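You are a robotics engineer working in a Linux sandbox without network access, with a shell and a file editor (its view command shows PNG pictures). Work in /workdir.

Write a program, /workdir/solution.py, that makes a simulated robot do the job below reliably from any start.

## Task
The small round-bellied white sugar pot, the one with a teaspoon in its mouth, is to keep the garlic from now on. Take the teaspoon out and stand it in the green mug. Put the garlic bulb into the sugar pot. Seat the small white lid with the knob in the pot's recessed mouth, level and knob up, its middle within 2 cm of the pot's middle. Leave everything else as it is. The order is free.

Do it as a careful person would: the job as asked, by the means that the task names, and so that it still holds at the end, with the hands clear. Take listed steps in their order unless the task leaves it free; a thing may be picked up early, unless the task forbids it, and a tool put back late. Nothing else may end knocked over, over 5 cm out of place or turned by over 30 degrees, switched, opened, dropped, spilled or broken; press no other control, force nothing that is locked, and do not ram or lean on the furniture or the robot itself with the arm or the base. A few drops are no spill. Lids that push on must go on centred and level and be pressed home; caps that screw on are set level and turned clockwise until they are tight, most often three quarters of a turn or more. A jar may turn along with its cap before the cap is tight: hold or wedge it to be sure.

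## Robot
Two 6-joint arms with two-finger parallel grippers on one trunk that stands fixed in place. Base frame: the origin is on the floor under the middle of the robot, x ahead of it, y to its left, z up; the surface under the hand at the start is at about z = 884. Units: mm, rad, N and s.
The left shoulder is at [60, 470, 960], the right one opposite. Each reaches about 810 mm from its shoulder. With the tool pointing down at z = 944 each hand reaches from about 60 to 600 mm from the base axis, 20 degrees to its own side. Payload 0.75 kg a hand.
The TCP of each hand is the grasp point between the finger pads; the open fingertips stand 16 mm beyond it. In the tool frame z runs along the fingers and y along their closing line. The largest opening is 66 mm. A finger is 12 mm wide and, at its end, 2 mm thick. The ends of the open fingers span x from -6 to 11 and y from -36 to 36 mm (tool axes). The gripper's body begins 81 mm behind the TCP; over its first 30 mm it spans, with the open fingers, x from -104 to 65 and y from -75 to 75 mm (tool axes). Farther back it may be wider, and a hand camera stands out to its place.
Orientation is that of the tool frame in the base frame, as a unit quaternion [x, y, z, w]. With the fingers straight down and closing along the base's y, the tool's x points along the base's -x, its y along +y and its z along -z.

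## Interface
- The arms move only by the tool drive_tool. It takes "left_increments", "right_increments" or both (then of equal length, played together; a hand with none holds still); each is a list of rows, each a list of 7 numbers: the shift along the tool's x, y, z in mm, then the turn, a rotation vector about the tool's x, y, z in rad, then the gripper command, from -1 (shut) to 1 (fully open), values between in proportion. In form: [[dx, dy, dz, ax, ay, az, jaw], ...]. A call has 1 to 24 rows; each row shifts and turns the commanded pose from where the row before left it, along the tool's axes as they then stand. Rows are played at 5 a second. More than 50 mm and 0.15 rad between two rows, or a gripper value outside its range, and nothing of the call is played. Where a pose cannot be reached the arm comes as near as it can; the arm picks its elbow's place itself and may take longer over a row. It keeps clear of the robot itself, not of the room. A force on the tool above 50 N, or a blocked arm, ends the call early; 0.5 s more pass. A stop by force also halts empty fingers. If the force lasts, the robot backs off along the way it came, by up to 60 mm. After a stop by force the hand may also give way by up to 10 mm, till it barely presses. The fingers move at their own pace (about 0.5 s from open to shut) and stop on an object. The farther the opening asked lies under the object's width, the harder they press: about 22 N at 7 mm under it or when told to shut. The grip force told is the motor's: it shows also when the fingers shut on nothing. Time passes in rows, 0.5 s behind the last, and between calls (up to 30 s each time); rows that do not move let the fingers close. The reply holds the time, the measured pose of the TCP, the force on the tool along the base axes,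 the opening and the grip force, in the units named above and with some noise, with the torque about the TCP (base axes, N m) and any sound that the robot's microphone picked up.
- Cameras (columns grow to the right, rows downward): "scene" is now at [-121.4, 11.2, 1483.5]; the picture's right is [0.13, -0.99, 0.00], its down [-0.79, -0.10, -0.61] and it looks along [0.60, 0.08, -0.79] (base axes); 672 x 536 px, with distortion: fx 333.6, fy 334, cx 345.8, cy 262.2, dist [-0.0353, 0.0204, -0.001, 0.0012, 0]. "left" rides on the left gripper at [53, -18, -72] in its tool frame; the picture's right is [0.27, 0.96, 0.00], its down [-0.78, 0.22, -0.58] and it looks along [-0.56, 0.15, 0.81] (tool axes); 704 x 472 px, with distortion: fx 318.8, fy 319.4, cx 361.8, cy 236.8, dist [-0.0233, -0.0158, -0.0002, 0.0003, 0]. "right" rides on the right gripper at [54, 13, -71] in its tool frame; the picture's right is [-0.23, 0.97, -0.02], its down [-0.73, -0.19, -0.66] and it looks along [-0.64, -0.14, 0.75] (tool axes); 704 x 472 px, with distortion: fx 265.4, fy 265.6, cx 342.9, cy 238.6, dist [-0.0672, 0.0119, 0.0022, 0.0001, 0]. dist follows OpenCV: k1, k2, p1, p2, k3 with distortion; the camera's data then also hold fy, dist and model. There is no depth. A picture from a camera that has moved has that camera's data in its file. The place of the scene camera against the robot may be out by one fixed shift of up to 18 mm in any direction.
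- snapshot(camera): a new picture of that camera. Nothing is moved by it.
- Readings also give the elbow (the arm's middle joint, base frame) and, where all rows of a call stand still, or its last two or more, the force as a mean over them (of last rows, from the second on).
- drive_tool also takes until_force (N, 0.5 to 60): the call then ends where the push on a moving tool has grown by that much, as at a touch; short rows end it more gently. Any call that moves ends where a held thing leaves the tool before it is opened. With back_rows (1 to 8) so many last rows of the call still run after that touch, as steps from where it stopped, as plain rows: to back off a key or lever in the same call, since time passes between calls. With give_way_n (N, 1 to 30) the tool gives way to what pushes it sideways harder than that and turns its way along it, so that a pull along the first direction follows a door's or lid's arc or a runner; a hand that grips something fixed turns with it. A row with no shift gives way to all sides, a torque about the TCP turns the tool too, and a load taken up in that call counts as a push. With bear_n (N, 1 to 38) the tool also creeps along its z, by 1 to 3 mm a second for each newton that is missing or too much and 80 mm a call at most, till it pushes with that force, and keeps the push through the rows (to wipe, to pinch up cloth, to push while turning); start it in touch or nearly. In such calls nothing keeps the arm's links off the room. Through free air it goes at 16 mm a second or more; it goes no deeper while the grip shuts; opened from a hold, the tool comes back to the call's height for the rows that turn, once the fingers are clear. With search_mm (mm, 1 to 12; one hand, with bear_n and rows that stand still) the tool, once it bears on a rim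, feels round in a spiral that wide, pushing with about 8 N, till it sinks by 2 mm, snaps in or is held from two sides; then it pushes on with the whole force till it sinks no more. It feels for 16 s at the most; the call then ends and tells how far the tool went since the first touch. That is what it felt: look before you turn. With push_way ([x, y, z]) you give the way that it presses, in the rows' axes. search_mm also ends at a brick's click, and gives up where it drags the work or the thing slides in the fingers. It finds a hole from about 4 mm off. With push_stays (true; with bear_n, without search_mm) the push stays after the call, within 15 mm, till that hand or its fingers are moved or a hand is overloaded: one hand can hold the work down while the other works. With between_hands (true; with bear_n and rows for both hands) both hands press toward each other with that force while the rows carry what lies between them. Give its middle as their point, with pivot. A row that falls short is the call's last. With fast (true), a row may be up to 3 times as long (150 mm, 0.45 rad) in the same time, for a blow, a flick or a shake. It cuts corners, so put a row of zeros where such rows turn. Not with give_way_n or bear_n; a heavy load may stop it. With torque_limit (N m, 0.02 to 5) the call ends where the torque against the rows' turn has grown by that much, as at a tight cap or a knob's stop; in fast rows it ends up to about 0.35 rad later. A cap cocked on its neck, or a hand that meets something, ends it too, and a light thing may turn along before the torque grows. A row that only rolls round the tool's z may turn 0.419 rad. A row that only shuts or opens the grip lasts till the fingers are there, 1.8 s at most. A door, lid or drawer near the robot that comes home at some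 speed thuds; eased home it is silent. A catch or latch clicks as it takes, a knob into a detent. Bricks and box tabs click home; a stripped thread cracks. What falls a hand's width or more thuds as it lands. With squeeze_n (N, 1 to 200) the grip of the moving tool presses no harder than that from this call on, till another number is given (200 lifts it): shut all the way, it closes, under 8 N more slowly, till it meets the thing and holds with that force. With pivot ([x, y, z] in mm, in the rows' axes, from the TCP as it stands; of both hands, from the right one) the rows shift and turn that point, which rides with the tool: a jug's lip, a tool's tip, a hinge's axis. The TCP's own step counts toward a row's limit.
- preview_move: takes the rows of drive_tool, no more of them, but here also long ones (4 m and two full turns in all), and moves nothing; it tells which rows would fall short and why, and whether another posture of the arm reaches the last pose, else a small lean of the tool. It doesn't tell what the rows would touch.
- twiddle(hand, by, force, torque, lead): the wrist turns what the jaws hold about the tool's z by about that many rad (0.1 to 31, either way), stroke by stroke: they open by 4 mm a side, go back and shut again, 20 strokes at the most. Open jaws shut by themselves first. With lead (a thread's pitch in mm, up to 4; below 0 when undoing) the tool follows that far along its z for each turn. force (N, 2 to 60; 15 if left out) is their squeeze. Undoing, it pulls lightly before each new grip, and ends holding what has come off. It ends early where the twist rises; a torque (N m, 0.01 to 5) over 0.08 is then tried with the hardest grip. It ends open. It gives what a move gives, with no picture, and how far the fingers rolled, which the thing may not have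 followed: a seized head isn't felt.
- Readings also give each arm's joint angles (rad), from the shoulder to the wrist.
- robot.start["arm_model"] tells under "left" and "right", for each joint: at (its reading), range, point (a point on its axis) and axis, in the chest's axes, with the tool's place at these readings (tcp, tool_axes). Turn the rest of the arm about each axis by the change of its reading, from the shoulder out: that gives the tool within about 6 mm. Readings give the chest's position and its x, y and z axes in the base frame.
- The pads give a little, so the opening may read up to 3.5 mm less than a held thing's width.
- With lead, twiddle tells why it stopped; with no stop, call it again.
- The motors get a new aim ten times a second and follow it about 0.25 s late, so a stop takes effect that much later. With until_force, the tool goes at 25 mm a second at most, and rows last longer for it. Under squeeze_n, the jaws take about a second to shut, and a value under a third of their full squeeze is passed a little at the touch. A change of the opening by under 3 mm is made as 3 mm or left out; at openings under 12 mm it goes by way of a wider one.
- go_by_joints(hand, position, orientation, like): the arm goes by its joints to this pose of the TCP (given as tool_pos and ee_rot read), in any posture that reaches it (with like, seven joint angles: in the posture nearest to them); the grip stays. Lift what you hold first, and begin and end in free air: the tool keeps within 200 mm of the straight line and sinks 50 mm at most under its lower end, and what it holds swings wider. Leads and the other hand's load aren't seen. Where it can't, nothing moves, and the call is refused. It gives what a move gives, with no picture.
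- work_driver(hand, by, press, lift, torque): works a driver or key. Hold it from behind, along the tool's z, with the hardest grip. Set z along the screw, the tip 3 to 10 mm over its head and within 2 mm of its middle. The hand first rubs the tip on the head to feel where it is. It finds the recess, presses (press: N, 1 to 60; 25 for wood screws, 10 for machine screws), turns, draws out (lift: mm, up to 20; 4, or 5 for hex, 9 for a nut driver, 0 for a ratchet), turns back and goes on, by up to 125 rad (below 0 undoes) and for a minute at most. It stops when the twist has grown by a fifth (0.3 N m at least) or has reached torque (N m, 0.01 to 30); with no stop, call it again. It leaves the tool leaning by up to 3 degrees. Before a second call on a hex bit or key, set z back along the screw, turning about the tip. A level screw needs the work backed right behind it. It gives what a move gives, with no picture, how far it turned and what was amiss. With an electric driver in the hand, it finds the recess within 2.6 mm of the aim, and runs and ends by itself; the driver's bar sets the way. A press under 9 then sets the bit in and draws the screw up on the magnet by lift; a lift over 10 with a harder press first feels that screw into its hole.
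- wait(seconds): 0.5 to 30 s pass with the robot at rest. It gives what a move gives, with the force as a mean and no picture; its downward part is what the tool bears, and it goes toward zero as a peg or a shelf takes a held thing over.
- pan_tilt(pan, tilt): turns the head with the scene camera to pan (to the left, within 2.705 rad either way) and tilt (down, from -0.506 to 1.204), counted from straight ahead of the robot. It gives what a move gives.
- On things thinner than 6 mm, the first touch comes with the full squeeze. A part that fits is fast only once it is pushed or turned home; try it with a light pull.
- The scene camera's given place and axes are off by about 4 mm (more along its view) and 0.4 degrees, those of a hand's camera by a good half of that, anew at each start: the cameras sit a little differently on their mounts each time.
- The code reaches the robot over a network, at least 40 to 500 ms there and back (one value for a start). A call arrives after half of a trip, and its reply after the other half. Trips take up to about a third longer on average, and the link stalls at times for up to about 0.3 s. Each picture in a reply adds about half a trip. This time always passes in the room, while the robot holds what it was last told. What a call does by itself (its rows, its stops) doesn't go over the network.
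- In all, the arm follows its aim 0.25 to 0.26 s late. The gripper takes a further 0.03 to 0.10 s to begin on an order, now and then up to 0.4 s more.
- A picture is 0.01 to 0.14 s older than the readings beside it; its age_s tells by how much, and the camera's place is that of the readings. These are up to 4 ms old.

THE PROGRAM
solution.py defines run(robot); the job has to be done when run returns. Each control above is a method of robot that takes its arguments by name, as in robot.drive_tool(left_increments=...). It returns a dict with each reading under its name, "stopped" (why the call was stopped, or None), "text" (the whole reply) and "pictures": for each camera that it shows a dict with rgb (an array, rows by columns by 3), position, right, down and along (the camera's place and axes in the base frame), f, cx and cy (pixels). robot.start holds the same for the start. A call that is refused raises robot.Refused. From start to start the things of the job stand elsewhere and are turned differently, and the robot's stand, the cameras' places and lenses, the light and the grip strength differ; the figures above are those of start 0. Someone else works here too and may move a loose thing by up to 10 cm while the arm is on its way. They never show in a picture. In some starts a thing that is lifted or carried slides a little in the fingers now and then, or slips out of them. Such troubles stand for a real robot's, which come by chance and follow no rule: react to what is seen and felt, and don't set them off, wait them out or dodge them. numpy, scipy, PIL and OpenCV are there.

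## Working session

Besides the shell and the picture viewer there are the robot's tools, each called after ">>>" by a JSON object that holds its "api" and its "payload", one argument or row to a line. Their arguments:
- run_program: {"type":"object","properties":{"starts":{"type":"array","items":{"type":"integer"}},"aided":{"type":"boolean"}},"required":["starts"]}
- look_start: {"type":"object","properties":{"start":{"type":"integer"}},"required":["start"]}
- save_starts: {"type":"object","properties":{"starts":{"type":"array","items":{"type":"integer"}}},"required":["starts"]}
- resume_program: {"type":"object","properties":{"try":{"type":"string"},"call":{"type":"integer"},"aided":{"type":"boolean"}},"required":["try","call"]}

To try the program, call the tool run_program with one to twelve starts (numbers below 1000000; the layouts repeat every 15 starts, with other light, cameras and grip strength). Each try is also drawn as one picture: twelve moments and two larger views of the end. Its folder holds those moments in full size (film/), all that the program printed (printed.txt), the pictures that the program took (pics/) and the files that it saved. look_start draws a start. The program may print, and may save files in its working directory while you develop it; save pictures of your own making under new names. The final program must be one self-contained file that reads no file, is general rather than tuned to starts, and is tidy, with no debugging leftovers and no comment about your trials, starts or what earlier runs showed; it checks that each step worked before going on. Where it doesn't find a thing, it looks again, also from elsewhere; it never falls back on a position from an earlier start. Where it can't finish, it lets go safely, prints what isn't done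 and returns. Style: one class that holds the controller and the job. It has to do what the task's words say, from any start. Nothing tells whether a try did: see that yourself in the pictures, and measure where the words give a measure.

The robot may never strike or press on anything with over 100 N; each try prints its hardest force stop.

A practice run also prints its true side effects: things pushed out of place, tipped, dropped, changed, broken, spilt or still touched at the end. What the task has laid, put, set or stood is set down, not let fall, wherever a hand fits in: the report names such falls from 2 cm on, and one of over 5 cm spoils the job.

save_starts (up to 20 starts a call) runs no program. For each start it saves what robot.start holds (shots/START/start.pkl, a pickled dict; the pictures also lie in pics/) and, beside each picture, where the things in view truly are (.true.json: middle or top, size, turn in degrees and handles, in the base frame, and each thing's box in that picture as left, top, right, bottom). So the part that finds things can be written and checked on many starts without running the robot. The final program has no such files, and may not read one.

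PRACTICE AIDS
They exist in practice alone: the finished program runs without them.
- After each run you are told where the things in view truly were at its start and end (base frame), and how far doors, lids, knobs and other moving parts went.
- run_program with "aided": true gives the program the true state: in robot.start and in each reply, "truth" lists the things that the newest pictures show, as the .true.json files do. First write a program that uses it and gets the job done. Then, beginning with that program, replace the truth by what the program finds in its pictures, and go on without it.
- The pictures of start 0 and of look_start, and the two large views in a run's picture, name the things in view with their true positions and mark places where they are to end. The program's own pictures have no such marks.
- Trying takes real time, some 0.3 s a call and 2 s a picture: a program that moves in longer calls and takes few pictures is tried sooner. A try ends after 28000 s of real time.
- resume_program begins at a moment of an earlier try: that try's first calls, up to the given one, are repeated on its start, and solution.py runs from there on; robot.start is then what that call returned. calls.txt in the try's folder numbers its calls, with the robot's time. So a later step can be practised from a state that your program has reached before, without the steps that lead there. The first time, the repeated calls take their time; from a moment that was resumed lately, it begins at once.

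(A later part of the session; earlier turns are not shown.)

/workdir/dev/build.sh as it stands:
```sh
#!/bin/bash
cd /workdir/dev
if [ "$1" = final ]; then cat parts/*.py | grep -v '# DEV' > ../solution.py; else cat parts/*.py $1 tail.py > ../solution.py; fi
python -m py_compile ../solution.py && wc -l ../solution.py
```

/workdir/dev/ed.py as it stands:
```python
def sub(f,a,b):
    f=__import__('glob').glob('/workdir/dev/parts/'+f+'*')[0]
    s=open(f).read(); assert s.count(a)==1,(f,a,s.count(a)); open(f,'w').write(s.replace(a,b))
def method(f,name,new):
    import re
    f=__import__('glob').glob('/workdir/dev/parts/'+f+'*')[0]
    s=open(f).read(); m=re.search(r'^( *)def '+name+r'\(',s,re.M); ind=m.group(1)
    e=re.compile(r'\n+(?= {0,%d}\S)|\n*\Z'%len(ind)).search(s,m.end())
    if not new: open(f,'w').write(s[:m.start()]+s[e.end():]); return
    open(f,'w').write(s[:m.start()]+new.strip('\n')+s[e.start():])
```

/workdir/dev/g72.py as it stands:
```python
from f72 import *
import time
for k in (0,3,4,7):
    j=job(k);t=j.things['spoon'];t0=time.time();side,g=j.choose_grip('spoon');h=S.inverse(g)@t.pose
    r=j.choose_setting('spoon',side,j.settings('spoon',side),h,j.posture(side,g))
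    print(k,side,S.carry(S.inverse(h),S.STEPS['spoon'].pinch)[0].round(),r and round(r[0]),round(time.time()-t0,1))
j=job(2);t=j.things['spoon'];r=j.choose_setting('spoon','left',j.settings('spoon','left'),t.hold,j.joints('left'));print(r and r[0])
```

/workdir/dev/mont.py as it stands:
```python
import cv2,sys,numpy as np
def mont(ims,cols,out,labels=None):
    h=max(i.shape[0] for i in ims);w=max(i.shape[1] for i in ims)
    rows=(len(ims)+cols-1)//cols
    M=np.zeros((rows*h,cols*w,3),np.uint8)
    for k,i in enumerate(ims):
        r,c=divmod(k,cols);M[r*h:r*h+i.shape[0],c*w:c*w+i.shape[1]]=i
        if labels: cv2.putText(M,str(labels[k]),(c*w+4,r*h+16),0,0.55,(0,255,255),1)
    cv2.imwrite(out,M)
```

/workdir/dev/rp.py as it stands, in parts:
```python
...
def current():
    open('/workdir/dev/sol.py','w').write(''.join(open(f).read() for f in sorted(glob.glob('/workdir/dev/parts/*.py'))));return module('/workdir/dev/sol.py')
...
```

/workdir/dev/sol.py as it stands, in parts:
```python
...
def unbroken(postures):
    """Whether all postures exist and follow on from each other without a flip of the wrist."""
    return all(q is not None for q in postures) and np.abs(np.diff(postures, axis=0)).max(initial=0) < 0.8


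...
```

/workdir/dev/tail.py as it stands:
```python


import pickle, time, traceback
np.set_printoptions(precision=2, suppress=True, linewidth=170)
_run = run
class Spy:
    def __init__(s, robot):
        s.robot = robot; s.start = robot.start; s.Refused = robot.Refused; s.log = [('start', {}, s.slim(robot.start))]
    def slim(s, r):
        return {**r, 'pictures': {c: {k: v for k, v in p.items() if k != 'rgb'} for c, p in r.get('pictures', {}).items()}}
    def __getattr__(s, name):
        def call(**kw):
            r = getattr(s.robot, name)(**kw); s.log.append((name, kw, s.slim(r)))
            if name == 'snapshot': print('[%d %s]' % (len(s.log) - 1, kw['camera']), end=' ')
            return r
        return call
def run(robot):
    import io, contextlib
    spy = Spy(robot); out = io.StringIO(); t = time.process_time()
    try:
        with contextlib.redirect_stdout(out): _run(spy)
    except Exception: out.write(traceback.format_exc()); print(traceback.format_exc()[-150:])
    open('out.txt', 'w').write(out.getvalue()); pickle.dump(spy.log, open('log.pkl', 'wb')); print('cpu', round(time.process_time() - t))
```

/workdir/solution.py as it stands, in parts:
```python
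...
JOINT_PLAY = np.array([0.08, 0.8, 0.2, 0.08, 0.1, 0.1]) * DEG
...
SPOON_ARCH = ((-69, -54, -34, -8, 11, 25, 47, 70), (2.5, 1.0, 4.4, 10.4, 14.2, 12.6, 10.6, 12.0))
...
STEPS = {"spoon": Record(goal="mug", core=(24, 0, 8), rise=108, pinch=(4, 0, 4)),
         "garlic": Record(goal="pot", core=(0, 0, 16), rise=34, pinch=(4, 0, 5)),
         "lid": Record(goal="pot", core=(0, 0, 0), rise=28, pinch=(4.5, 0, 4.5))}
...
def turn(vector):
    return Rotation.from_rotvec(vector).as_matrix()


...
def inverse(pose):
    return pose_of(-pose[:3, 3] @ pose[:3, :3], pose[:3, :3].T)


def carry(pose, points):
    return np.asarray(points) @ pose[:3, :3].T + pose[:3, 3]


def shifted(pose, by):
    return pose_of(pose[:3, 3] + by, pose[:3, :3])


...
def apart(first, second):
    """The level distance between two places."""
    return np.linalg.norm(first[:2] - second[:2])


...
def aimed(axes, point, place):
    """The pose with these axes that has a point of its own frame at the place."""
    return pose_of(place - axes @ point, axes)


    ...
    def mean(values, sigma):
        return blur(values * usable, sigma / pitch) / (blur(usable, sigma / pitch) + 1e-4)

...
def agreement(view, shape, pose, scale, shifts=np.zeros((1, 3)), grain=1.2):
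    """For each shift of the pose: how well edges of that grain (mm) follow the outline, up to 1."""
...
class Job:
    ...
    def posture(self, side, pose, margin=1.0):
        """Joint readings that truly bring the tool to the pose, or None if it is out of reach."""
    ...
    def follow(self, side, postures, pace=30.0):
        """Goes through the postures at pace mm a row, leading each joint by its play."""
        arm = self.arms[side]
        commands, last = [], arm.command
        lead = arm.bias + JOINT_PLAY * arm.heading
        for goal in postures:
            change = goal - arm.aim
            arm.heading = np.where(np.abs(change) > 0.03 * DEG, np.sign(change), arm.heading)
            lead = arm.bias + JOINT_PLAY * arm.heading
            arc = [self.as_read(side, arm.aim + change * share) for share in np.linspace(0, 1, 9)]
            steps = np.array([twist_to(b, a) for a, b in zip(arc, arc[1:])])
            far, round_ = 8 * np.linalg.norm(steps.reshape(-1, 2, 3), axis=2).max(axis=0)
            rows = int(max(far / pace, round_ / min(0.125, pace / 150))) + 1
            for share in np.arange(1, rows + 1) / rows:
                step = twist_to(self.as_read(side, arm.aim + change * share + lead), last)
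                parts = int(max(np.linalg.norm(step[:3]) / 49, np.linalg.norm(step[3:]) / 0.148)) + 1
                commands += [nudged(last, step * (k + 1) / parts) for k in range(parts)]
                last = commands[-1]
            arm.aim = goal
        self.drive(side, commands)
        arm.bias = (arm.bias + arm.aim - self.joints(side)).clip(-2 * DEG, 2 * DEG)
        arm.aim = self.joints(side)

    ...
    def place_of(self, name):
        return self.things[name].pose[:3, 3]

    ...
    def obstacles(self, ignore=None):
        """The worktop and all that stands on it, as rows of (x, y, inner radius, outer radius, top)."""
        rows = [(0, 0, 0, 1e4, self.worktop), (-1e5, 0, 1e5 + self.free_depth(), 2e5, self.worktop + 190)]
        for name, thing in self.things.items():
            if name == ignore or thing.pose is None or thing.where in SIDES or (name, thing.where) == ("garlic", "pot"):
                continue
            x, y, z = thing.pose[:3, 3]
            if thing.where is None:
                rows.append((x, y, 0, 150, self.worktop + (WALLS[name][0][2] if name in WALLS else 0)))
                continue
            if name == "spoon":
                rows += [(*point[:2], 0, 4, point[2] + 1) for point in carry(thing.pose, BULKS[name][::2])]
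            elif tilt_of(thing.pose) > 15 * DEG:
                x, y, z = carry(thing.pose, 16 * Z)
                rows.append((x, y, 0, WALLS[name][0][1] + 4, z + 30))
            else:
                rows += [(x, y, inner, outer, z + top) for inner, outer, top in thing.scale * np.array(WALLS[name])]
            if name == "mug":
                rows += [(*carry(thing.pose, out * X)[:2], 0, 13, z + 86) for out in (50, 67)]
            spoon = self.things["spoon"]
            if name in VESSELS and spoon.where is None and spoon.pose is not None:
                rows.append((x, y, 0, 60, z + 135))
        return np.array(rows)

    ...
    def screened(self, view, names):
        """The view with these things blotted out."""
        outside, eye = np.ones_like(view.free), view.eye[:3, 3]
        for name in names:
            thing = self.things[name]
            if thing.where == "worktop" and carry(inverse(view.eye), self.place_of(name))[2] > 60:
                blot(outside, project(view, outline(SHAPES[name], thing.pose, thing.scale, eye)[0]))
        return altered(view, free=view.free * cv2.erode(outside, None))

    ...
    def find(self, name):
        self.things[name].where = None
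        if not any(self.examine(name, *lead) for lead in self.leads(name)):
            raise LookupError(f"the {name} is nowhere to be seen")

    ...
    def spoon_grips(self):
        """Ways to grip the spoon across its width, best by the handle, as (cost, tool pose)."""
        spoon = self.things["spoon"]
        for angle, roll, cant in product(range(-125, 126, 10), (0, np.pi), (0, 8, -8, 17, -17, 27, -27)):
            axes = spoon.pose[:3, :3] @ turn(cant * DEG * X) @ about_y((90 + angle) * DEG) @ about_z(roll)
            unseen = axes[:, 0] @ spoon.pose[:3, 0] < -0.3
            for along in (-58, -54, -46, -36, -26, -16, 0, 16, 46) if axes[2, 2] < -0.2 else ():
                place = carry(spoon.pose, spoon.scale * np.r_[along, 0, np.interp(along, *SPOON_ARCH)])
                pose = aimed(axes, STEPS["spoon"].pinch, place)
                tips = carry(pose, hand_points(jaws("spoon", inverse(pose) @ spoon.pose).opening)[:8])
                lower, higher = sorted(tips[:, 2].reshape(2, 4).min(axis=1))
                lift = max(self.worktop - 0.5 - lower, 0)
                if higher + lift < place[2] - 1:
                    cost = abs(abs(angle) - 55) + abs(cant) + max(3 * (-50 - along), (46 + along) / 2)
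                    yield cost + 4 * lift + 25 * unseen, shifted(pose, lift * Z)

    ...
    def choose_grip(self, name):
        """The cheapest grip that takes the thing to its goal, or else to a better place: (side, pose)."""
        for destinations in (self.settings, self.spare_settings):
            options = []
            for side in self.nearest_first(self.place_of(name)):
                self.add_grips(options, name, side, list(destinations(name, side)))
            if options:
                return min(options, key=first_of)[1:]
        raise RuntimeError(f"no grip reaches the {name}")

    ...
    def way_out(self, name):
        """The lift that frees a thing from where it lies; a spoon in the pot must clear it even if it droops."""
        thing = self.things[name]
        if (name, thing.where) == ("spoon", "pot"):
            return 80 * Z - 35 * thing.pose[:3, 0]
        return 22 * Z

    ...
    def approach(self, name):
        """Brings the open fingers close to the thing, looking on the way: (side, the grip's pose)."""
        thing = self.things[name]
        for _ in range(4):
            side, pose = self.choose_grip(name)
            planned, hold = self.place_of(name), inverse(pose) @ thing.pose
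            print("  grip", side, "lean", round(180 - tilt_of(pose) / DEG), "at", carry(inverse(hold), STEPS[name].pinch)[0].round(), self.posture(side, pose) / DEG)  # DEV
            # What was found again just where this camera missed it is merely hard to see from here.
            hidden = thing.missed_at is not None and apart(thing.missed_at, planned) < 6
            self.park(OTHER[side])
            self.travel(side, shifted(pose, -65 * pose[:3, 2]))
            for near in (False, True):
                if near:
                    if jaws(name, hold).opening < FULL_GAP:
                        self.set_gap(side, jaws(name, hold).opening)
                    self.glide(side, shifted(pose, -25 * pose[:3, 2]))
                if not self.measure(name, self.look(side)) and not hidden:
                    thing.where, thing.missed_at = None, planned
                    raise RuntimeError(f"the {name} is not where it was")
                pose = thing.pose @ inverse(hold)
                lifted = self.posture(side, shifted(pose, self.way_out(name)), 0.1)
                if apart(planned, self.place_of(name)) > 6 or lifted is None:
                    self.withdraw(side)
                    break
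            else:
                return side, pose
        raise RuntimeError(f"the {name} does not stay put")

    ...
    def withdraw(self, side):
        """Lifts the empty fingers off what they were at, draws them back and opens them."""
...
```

```bash
cd /workdir/dev; cat parts/10_geom.py parts/20_shapes.py
```

```text
# ---------------------------------------------------------------- geometry

def unit(v):
    return v / np.maximum(np.linalg.norm(v, axis=-1, keepdims=True), 1e-9)


def turn(vector):
    return Rotation.from_rotvec(vector).as_matrix()


def about_y(angle):
    c, s = np.cos(angle), np.sin(angle)
    return np.array([[c, 0, s], [0, 1, 0], [-s, 0, c]])


def about_z(angle):
    c, s = np.cos(angle), np.sin(angle)
    return np.array([[c, -s, 0], [s, c, 0], [0, 0, 1]])


def bearing(v):
    return np.arctan2(v[1], v[0])


def pose_of(place, axes=np.eye(3)):
    pose = np.eye(4)
    pose[:3, :3], pose[:3, 3] = axes, place
    return pose


def inverse(pose):
    return pose_of(-pose[:3, 3] @ pose[:3, :3], pose[:3, :3].T)


def carry(pose, points):
    return np.asarray(points) @ pose[:3, :3].T + pose[:3, 3]


def shifted(pose, by):
    return pose_of(pose[:3, 3] + by, pose[:3, :3])


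def nudged(pose, twist):
    """The pose shifted by twist[:3] and turned about its own origin by twist[3:]."""
    return pose_of(pose[:3, 3] + twist[:3], turn(twist[3:]) @ pose[:3, :3])


def twist_to(goal, pose):
    angles = Rotation.from_matrix(goal[:3, :3] @ pose[:3, :3].T).as_rotvec()
    return np.r_[goal[:3, 3] - pose[:3, 3], angles]


def slopes(function, at, steps):
    """How the pose that a function gives changes with each of its arguments."""
    now = function(at)
    return np.array([twist_to(function(at + step), now) for step in np.diag(steps)]).T / steps


def apart(first, second):
    """The level distance between two places."""
    return np.linalg.norm(first[:2] - second[:2])


def tilt_of(pose):
    return np.arccos(pose[2, 2].clip(-1, 1))


def swung(start, end):
    """The shortest turn that takes one direction to another."""
    return turn(unit(np.cross(start, end)) * np.arccos(np.clip(unit(start) @ unit(end), -1, 1)))


def all_round(step):
    return [about_z(angle * DEG) for angle in range(0, 360, step)]


def leaning(azimuth, lean, roll=np.pi):
    """Tool axes that point down, leaning toward the azimuth; a roll of pi puts the camera on top."""
    return about_z(azimuth) @ about_y(np.pi - lean) @ about_z(roll)


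def aimed(axes, point, place):
    """The pose with these axes that has a point of its own frame at the place."""
    return pose_of(place - axes @ point, axes)


def places_among(places):
    """Places between these, and in a row along their front."""
    between = [a + share * (b - a) for a, b in combinations(places, 2) for share in np.linspace(0, 1, 7)[1:-1]]
    (x, right, z), (_, left, _) = places.min(axis=0), places.max(axis=0)
    return np.array([*places, *between, *((x + 25, y, z) for y in np.arange(right, left + 130, 35))])


def clearance(points, walls):
    """The least distance of the points from round walls, exact up to 50 mm; below zero inside one."""
    nearest = walls[:, :2].clip(points[:, :2].min(axis=0), points[:, :2].max(axis=0))
    x, y, inner, outer, top = walls[np.linalg.norm(walls[:, :2] - nearest, axis=1) < walls[:, 3] + 50].T[..., None]
    out = np.sqrt((points[:, 0] - x) ** 2 + (points[:, 1] - y) ** 2)
    beside, above = np.maximum(out - outer, inner - out), points[:, 2] - top
    outside = np.sqrt(beside.clip(0) ** 2 + above.clip(0) ** 2)
    return np.min(outside + np.minimum(np.maximum(beside, above), 0), initial=50)


def unbroken(postures):
    """Whether all postures exist and follow on from each other without a flip of the wrist."""
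    return all(q is not None for q in postures) and np.abs(np.diff(postures, axis=0)).max(initial=0) < 0.8


def strain(posture):
    """A cost for postures with the forearm rolled far or the wrist nearly straight."""
    return 5 * abs(posture[3]) + 20 * max(0.5 - posture[4], 0)


def jaws(name, hold):
    """The finger gaps for a thing that is held so."""
    by_bowl = name == "spoon" and carry(inverse(hold), STEPS[name].pinch)[0] > 32
    return JAWS["bowl" if by_bowl else name]


@lru_cache
def hand_points(gap):
    """Points all over the hand, in the tool frame."""
    points = [(x, sign * (gap / 2 + y), 16 - back)
              for back in (*range(0, 48, 4), 52, 62, 75, 88) for sign in (-1, 1)
              for x in (-2 - 0.18 * back, np.interp(back, (0, 25, 60), (8.5, 14, 34)))
              for y in (0, min(2.5 + 0.42 * back, 28))]
    for low, high in HAND_BOXES:
        points += product(*(np.linspace(a, b, (b - a) // 25 + 2) for a, b in zip(low, high)))
    return np.array(points)


# ---------------------------------------------------------------- pictures

def project(view, points, eye=None):
    """Pixels of the points; those behind the camera land far outside the picture."""
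    local = carry(inverse(view.eye if eye is None else eye), points)
    depth = np.maximum(local[..., 2], 1e-3)
    x, y = local[..., 0] / depth, local[..., 1] / depth
    k1, k2, p1, p2, k3 = view.dist
    r2 = np.minimum(x * x + y * y, view.widest)
    gain = 1 + r2 * (k1 + r2 * (k2 + r2 * k3)) + 2 * (p1 * y.clip(-3, 3) + p2 * x.clip(-3, 3))
    bent = np.stack([x * gain + p2 * r2, y * gain + p1 * r2], axis=-1)
    return (bent * view.focal + view.middle).clip(-2e4, 2e4)


def sample(image, pixels):
    """The image's values at fractional pixels; zero outside it."""
    flat = pixels.reshape(-1, 2).astype(np.float32)
    grid = np.resize(flat, (len(flat) // 256 + 1, 256, 2))
    values = cv2.remap(image, grid, None, cv2.INTER_LINEAR).reshape(-1, *image.shape[2:])
    return values[:len(flat)].reshape(pixels.shape[:-1] + image.shape[2:])


def altered(record, **changes):
    return Record(**{**vars(record), **changes})


def in_sight(view, points, pixels):
    """Which points are not blotted out, nor hidden under the rim of the vessel that the view looks into."""
    shown = sample(view.free, pixels) > 0.99
    if view.mouth is None:
        return shown
    middle, radius = view.mouth
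    rays, depth = view.eye[:3, 3] - points, middle[2] - points[..., 2:]
    exits = points + rays * depth / rays[..., 2:]
    return shown & ((depth[..., 0] < 0) | (np.linalg.norm(exits - middle, axis=-1) < radius))


def blur(image, sigma):
    return cv2.GaussianBlur(image, (0, 0), sigma)


def tone(photo):
    """The logarithm of the colours of a photo, which is kept as (bytes, shape)."""
    return np.log(np.frombuffer(photo[0], np.uint8).reshape(photo[1]).astype(np.float32) + 12)


@lru_cache(10)
def contrast(photo, soften=None):
    """Brightness and two stressed colour differences."""
    if soften:
        return blur(contrast(photo), soften)
    channels = tone(photo) @ np.float32([[0.33, 1.5, -0.6], [0.34, 0, 1.2], [0.33, -1.5, -0.6]])
    return np.dstack([blur(channels[..., 0], 0.7), blur(channels[..., 1:], 1.3)])


def blot(mask, pixels):
    cv2.fillConvexPoly(mask, cv2.convexHull(np.int32(np.round(pixels))), 0)


def peak_offset(values):
    """Per row: where its greatest value lies, in samples from the row's middle."""
    rows, at = np.arange(len(values)), values[:, 1:-1].argmax(axis=1) + 1
    before, top, after = (values[rows, at + k] for k in (-1, 0, 1))
    fraction = 0.5 * (after - before) / np.maximum(2 * top - before - after, 1e-9)
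    return at + fraction.clip(-1, 1) - (values.shape[1] - 1) / 2


def grain_marks(view, height):
    """Specks of the worktop, found in a view of it from straight above: (sight lines, looks)."""
    eye = view.eye[:3, 3]
    above = eye[2] - height
    pitch = np.clip(1.1 * above / view.focal[0], 0.7, 1.4)
    middle = eye + view.eye[:3, 2] * above
    steps = (np.arange(480) - 240) * pitch
    plane = np.dstack([*np.meshgrid(middle[0] + steps, middle[1] + steps), np.full((480, 480), height)])
    pixels = project(view, plane)
    colour = sample(tone(view.photo), pixels)
    usable = np.float32((sample(view.free, pixels) > 0.99)
                        & (np.linalg.norm(plane - eye, axis=-1) < 2.2 * above)
                        & (np.ptp(blur(colour, 2), axis=-1) < 0.6))

    def mean(values, sigma):
        return blur(values * usable, sigma / pitch) / (blur(usable, sigma / pitch) + 1e-4)

    grey = colour.mean(axis=-1)
    grain = mean(grey, 0.6) - mean(grey, 4)
    grain *= usable / np.sqrt(mean(grain ** 2, 8) + 1e-6)
    keys, looks = cv2.SIFT_create(900, 3, 0.04, 8, 1.2).detectAndCompute(
        np.uint8((128 + 32 * grain).clip(0, 255)), cv2.erode(np.uint8(usable), np.ones((9, 9))))
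    if len(keys) < 20:
        return None
    spots = (np.array([key.pt for key in keys]) - 240.25) * pitch + middle[:2]
    return unit(carry(inverse(view.eye), np.c_[spots, np.full(len(spots), height)])), looks


def on_plane(eye, lines, height):
    """Where sight lines meet a level plane, and how that moves with the eye and the plane."""
    rays = lines @ eye[:3, :3].T
    run = rays / rays[:, 2:]
    reach = run * (height - eye[2, 3])
    moves = np.concatenate([np.tile(np.eye(3), (len(rays), 1, 1)), np.cross(np.eye(3), reach[:, None])], axis=1)
    moves -= moves[:, :, 2:] * run[:, None]
    return (eye[:3, 3] + reach)[:, :2], moves[:, :, :2].transpose(0, 2, 1).reshape(-1, 6), run[:, :2].ravel()


def shared_marks(first, second, height):
    """Sight lines to the specks that both views show, or None."""
    pairs = cv2.BFMatcher().knnMatch(first.marks[1], second.marks[1], k=2)
    pairs = np.array([(a.queryIdx, a.trainIdx) for a, b in pairs if a.distance < 0.8 * b.distance])
    if len(pairs) < 10:
        return None
    lines = first.marks[0][pairs[:, 0]], second.marks[0][pairs[:, 1]]
    here, there = on_plane(first.eye, lines[0], height)[0], on_plane(second.eye, lines[1], height)[0]
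    mapping, agree = cv2.estimateAffine2D(here.copy(), there.copy(), ransacReprojThreshold=2.0)
    if mapping is None or agree.sum() < 10 or np.abs(mapping[:, :2] - np.eye(2)).max() > 0.25:
        return None
    keep = np.flatnonzero(agree)
    return lines[0][keep], lines[1][keep]


# ---------------------------------------------------------------- shapes

def ring(radius, height, tube, count=48, side=1, shade=0, solid=True):
    """A round wire. side: its outer (1) or inner (-1) edge; shade 1: brighter than what lies beyond."""
    angles = np.linspace(0, 2 * np.pi, count, endpoint=False)
    spokes = np.c_[np.cos(angles), np.sin(angles), np.zeros(count)]
    return Record(points=radius * spokes + height * Z, runs=np.cross(Z, spokes), tube=tube,
                  side=side, shade=shade, solid=solid)


def spoon_edge():
    """The teaspoon's edge as one wire: x runs toward its bowl, z is up when it lies flat."""
    handle, angles = np.linspace(-65.5, 19.5, 16), np.linspace(0.45, 2.85, 8)
    x = np.r_[handle, 46.8 - 21.3 * np.cos(angles)]
    width = np.r_[np.interp(handle, *SPOON_WIDTH), np.sin(angles) * (13.3 + 1.2 * np.cos(angles))]
    side = np.c_[x, width, np.interp(x, *SPOON_ARCH)]
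    points = np.r_[[(-68.2, 0, side[0, 2])], side * (1, -1, 1), [(68.2, 0, side[-1, 2])], side[::-1]]
    runs = unit(np.roll(points, -1, axis=0) - points)
    return Record(points=points, runs=unit(runs + np.roll(runs, 1, axis=0)), tube=0.6, side=1, shade=0, solid=False)


# Wires of each thing at its usual size, from the top down, with the origin in its foot.
SHAPES = {
    "pot": [ring(41, 60.4, 7, side=-1, shade=1, solid=False), ring(37.6, 64.4, 1.1, shade=1), ring(7, 35, 37.2)],
    "lid": [ring(1.5, 31.3, 7, 16), ring(36.2, 8.6, 2.8, 64, shade=1)],
    "mug": [ring(37.2, 95, 0.8), ring(25.1, 9.8, 13.4, 32)],
    "garlic": [ring(8.5, 15.4, 18.7)],
    "spoon": [spoon_edge()],
}
SPOON_FACES = [np.eye(4), pose_of(12 * Z, about_y(-3 * DEG) @ turn(np.pi * X))]
BULKS = {"spoon": SHAPES["spoon"][0].points,
         "lid": np.r_[ring(39, 7, 0, 20).points, ring(32, 0, 0, 20).points],
         "garlic": np.r_[ring(28, 14, 0, 16).points, ring(18, 0, 0, 12).points]}


def outline(shape, pose, scale, eye):
    """Points on the outline that an eye sees of a shape, and the outward directions there."""
    points, normals = [], []
    for wire in shape:
        centres = carry(pose, scale * wire.points)
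        runs = wire.runs @ pose[:3, :3].T
        toward = eye - centres
        toward = toward - runs * np.sum(toward * runs, axis=-1, keepdims=True)
        facing = np.sign((toward @ pose[:3, 2]).mean(axis=-1))[..., None, None]
        sine = np.minimum(scale * wire.tube / np.linalg.norm(toward, axis=-1, keepdims=True), 0.9)
        normal = wire.side * facing * unit(np.cross(runs, toward)) * np.sqrt(1 - sine ** 2) + unit(toward) * sine
        points.append(centres + scale * wire.tube * normal)
        normals.append(normal)
    return np.concatenate(points, axis=-2), np.concatenate(normals, axis=-2)


def shades(shape):
    return np.concatenate([np.full(len(wire.points), wire.shade) for wire in shape])


def bare(shape, pixels):
    """Which outline points are not behind a solid wire that comes earlier in the shape."""
    shown, first = np.ones(len(pixels), bool), 0
    for wire in shape:
        last = first + len(wire.points)
        if wire.solid:
            hull = cv2.convexHull(np.float32(pixels[first:last]))
            shown[last:] &= np.array([cv2.pointPolygonTest(hull, tuple(p), True) < -2 for p in pixels[last:]], bool)
        first = last
    return shown


def edge_evidence(view, shape, pose, scale, reach):
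    """Pairs the outline's visible points with the picture's edges up to reach mm from them."""
    eye = view.eye[:3, 3]
    points, normals = outline(shape, pose, scale, eye)
    pixels = project(view, points)
    shown = in_sight(view, points, pixels)
    if shown.sum() < 6:
        return None
    shown &= bare(shape, pixels)
    points, normals, pixels, shade = points[shown], normals[shown], pixels[shown], shades(shape)[shown]
    if len(points) < 6:
        return None
    along = unit(project(view, points + 0.2 * unit(np.cross(normals, eye - points))) - pixels)
    outward = along[:, ::-1] * (1, -1)
    per_mm = np.sum((project(view, points + 0.2 * normals) - pixels) * outward, axis=1) / 0.2
    outward *= np.sign(per_mm)[:, None]
    span = np.clip(reach * np.abs(per_mm), 2.0, 25)[:, None]
    offsets = np.linspace(-1, 1, 4 * int(span.max()) + 3)
    profile = sample(contrast(view.photo), pixels[:, None] + outward[:, None] * (span * offsets)[..., None])
    change = np.gradient(profile, axis=1) / (span * (offsets[1] - offsets[0]))[..., None]
    strength = np.where(shade[:, None] == 0, np.linalg.norm(change, axis=-1), -change[..., 0]).clip(0)
    found = peak_offset(strength * np.exp(-offsets ** 2 / 2)) * (offsets[1] - offsets[0])
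    top = strength[np.arange(len(found)), np.abs(offsets - found[:, None]).argmin(axis=1)]
    return Record(view=view, local=carry(inverse(pose), points) / scale, outward=outward,
                  edges=pixels + outward * span * found[:, None], miss=span[:, 0] * found,
                  noise=np.hypot(0.5, 0.3 * per_mm), trust=(np.abs(found) < 0.85) * top ** 2 / (top ** 2 + 0.025 ** 2))


def doubt(level, height=0.1, tilt=0.005, spin=0.005, size=1e-4):
    """How far a fit may stray: in place (mm), in angle (degrees) and in size (as a share)."""
    return np.array([level, level, height, tilt * DEG, tilt * DEG, spin * DEG, size])


def fit_outline(views, shape, pose, scale, spread, reaches=(5, 3, 2, 1.5, 1.5)):
    """Fits pose and scale to the pictures; spread says how far each of the seven may be off."""
    state, evidence = np.zeros(7), []
    steps = np.r_[np.full(3, 1e-2), np.full(4, 1e-4)]

    def misses(state):
        placed, size = nudged(pose, state[:6]), scale * (1 + state[6])
        return np.concatenate([np.sum((project(e.view, carry(placed, size * e.local)) - e.edges) * e.outward, axis=1)
                               / e.noise for e in evidence])

    for reach in reaches:
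        evidence = [e for view in views
                    if (e := edge_evidence(view, shape, nudged(pose, state[:6]), scale * (1 + state[6]), reach))]
        if not evidence:
            return pose, scale
        trust = np.concatenate([e.trust for e in evidence])
        miss = misses(state)
        slope = np.array([misses(state + step) - miss for step in np.diag(steps)]).T / steps
        for leeway in (3 * reach, reach, reach / 1.5):
            weight = 0.5 * trust / (1 + (miss / leeway) ** 2) ** 2
            step = -np.linalg.solve(slope.T @ (slope * weight[:, None]) + np.diag(spread ** -2),
                                    slope.T @ (weight * miss) + state * spread ** -2)
            state, miss = state + step, miss + slope @ step
    return nudged(pose, state[:6]), scale * (1 + state[6])


def agreement(view, shape, pose, scale, shifts=np.zeros((1, 3)), grain=1.2):
    """For each shift of the pose: how well edges of that grain (mm) follow the outline, up to 1."""
    if len(shifts) > 1500:
        return np.concatenate([agreement(view, shape, pose, scale, half, grain) for half in np.array_split(shifts, 2)])
    eye = view.eye[:3, 3]
    points, normals = outline(shape, pose, scale, eye - shifts[:, None])
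    points += shifts[:, None]
    pixels = project(view, points)
    along = unit(project(view, points + 0.2 * unit(np.cross(normals, eye - points))) - pixels)
    outward = along[..., ::-1] * (1, -1)
    outward *= np.sign(np.sum((project(view, points + 0.2 * normals) - pixels) * outward, axis=-1))[..., None]
    step = np.clip(grain * view.focal[0] / np.linalg.norm(points.mean(axis=(0, 1)) - eye), 1, 12)
    step = np.exp(round(np.log(step), 1))
    image = contrast(view.photo, 0.5 * step)
    across, lengthwise = (sample(image, pixels - step * way) - sample(image, pixels + step * way)
                          for way in (outward, along))
    wrong = (shades(shape) != 0) & (across[..., 0] < 0)
    across, lengthwise = np.sum(across ** 2, axis=-1), np.sum(lengthwise ** 2, axis=-1)
    follows = (np.where(wrong, 0, across) - lengthwise) / (across + lengthwise + 0.07 ** 2)
    shown = in_sight(view, points, pixels + step * outward) & (sample(view.free, pixels - step * outward) > 0.99)
    return np.sum(follows.clip(-0.3) * shown, axis=1) / (0.75 * shown.sum(axis=1) + 0.25 * shown.shape[1])


def best_fit(views, shape, poses, shifts, scale, leeway):
    """Tries each pose at each shift, and fits the likeliest to the views: (agreement, pose)."""
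    found = []
    for pose in poses:
        tried, scores = shifts, np.zeros(len(shifts))
        for view in views:
            scores += agreement(view, shape, pose, scale, tried, 2.2)
            keep = np.argsort(-scores)[:len(tried) // 4 + 30]
            tried, scores = tried[keep], scores[keep]
        found.append((scores[0], shifted(pose, tried[0])))
    fits = [fit_outline(views, shape, pose, scale, leeway)[0] for _, pose in sorted(found, key=first_of)[-6:]]
    return max(((np.mean([agreement(view, shape, pose, scale) for view in views]), pose) for pose in fits), key=first_of)


def tints(view, shape, pose, shifts):
    """For each shift: how much brighter, warmer and greener the body is than its surroundings."""
    wire = shape[-1]
    coarse = altered(wire, points=wire.points[::4], runs=wire.runs[::4])
    pixels = project(view, outline([coarse], pose, 1.0, view.eye[:3, 3] - shifts[:, None])[0] + shifts[:, None])
    middle = pixels.mean(axis=1, keepdims=True)
    colours = []
    for size in (0.7, 1.4):
        spots = middle + (pixels - middle) * size
        hidden = np.repeat(sample(view.free, spots)[..., None] < 0.99, 3, axis=-1)
        colours.append(np.ma.median(np.ma.array(sample(contrast(view.photo), spots), mask=hidden), axis=1))
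    return (colours[0] - colours[1]).filled(-9)


def colour_likeness(view, name, pose, shifts=np.zeros((1, 3))):
    """For each shift: 1 if the body has the thing's usual tint, 0 if it is beyond its bounds."""
    least, most = np.array(TINTS[name])
    oddness = np.abs((2 * tints(view, SHAPES[name], pose, shifts) - least - most) / (most - least))
    return (oddness.max(axis=1) < 1) * (1 - 0.4 * oddness[:, 1:].max(axis=1) ** 3)


def spoon_likeness(view, pose, scale):
    """Tells a lying spoon from a long edge: its bowl shows, and the ground is alike on both sides of it."""
    wire = SHAPES["spoon"][0]
    bowl = wire.points[:, 0] > 22
    flanks = carry(pose, [[(x, y, 6) for x in range(-60, 61, 10)] for y in (-22, 22)])
    left, right = sample(contrast(view.photo, 2), project(view, flanks))
    return (agreement(view, [altered(wire, points=wire.points[bowl], runs=wire.runs[bowl])], pose, scale)[0]
            - max(np.median(np.linalg.norm(left - right, axis=1)) - 0.5, 0))


def patch(radius, step):
    """Level shifts on a grid within the radius."""
    steps = np.arange(-(radius // step), radius // step + 1) * step
    shifts = np.array(np.meshgrid(steps, steps, 0.0)).reshape(3, -1).T
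    return shifts[np.linalg.norm(shifts, axis=1) <= radius]
```

```bash
cd /workdir/dev; cat > /tmp/e.py <<'EOF'
import sys;sys.path.insert(0,'/workdir/dev')
from ed import *
sub('60','''        spoon = self.things["spoon"]
        for angle, roll, cant in''','''        spoon = self.things["spoon"]
        sunk = max(self.worktop + 1 - carry(spoon.pose, spoon.scale * BULKS["spoon"])[:, 2].min(), 0)
        for angle, roll, cant in''')
sub('60','''np.r_[along, 0, np.interp(along, *SPOON_ARCH)])
''','''np.r_[along, 0, np.interp(along, *SPOON_ARCH)]) + sunk * Z
''')
sub('60','''        raise RuntimeError(f"no grip reaches the {name}")''','''        self.things[name].where = None
        raise RuntimeError(f"no grip reaches the {name} as it was seen")''')
sub('60','''        thing = self.things[name]
        for _ in range(4):
            side, pose = self.choose_grip(name)''','''        thing, pinch = self.things[name], STEPS[name].pinch
        for _ in range(4):
            side, pose = self.choose_grip(name)''')
sub('60','''                pose = thing.pose @ inverse(hold)
                lifted = self.posture(side, shifted(pose, self.way_out(name)), 0.1)
                if apart(planned, self.place_of(name)) > 6 or lifted is None:
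                    self.withdraw(side)
                    break
''','''                # At the edge of its reach the hand follows only the thing's place, not its turn.
                fitted = thing.pose @ inverse(hold)
                poses = [grip for grip in (fitted, aimed(pose[:3, :3], pinch, carry(fitted, pinch)))
                         if self.posture(side, shifted(grip, self.way_out(name)), 0.1) is not None]
                if not poses or apart(planned, self.place_of(name)) > 6:
                    self.withdraw(side)
                    break
                pose = poses[0]
''')
sub('20','''SPOON_FACES =''','''# The spoon lying flat, face up and face down.
SPOON_FACES =''')
sub('20','''BULKS =''','''# Points of each thing that must keep clear while it is carried.
BULKS =''')
sub('20','''    return max(((np.mean([agreement(view, shape, pose, scale) for view in views]), pose) for pose in fits), key=first_of)
''','''    scores = [np.mean([agreement(view, shape, pose, scale) for view in views]) for pose in fits]
    return max(zip(scores, fits), key=first_of)
''')
sub('30','''        lead = arm.bias + JOINT_PLAY * arm.heading
        for goal in postures:''','''        for goal in postures:''')
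EOF
python /tmp/e.py; ./build.sh final; awk 'length>120{print FILENAME":"FNR": "$0}' ../solution.py; ./build.sh; python - <<'EOF'
import sys;sys.path.insert(0,'/workdir/dev')
from rp import *
S=current()
for f in S.SPOON_FACES: print(S.carry(f,S.BULKS['spoon'])[:,2].min())
EOF
```

```text
1484 ../solution.py
../solution.py:1233:         if posture is not None and all(unbroken([posture, self.posture(side, shifted(pose, way), 0.7)]) for way in ways):
1521 ../solution.py
1.0166666666666664
-1.187239014503314
```

```bash
cd /workdir/dev; cat > /tmp/e.py <<'EOF'
import sys;sys.path.insert(0,'/workdir/dev')
from ed import *
method('60','workable','''
    def workable(self, side, pose, *ways):
        """The posture at the pose, if the arm can also go from there along each of the ways."""
        posture = self.posture(side, pose)
        ends = (self.posture(side, shifted(pose, way), 0.7) for way in ways)
        return posture if posture is not None and all(unbroken([posture, end]) for end in ends) else None
''')
EOF
python /tmp/e.py; ./build.sh; python g72.py
```

```text
1520 ../solution.py
0 left -55.0 11 0.2
3 left -27.0 5 1.4
4 left -27.0 5 1.1
7 left -27.0 5 1.7
30.952450546705162
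```

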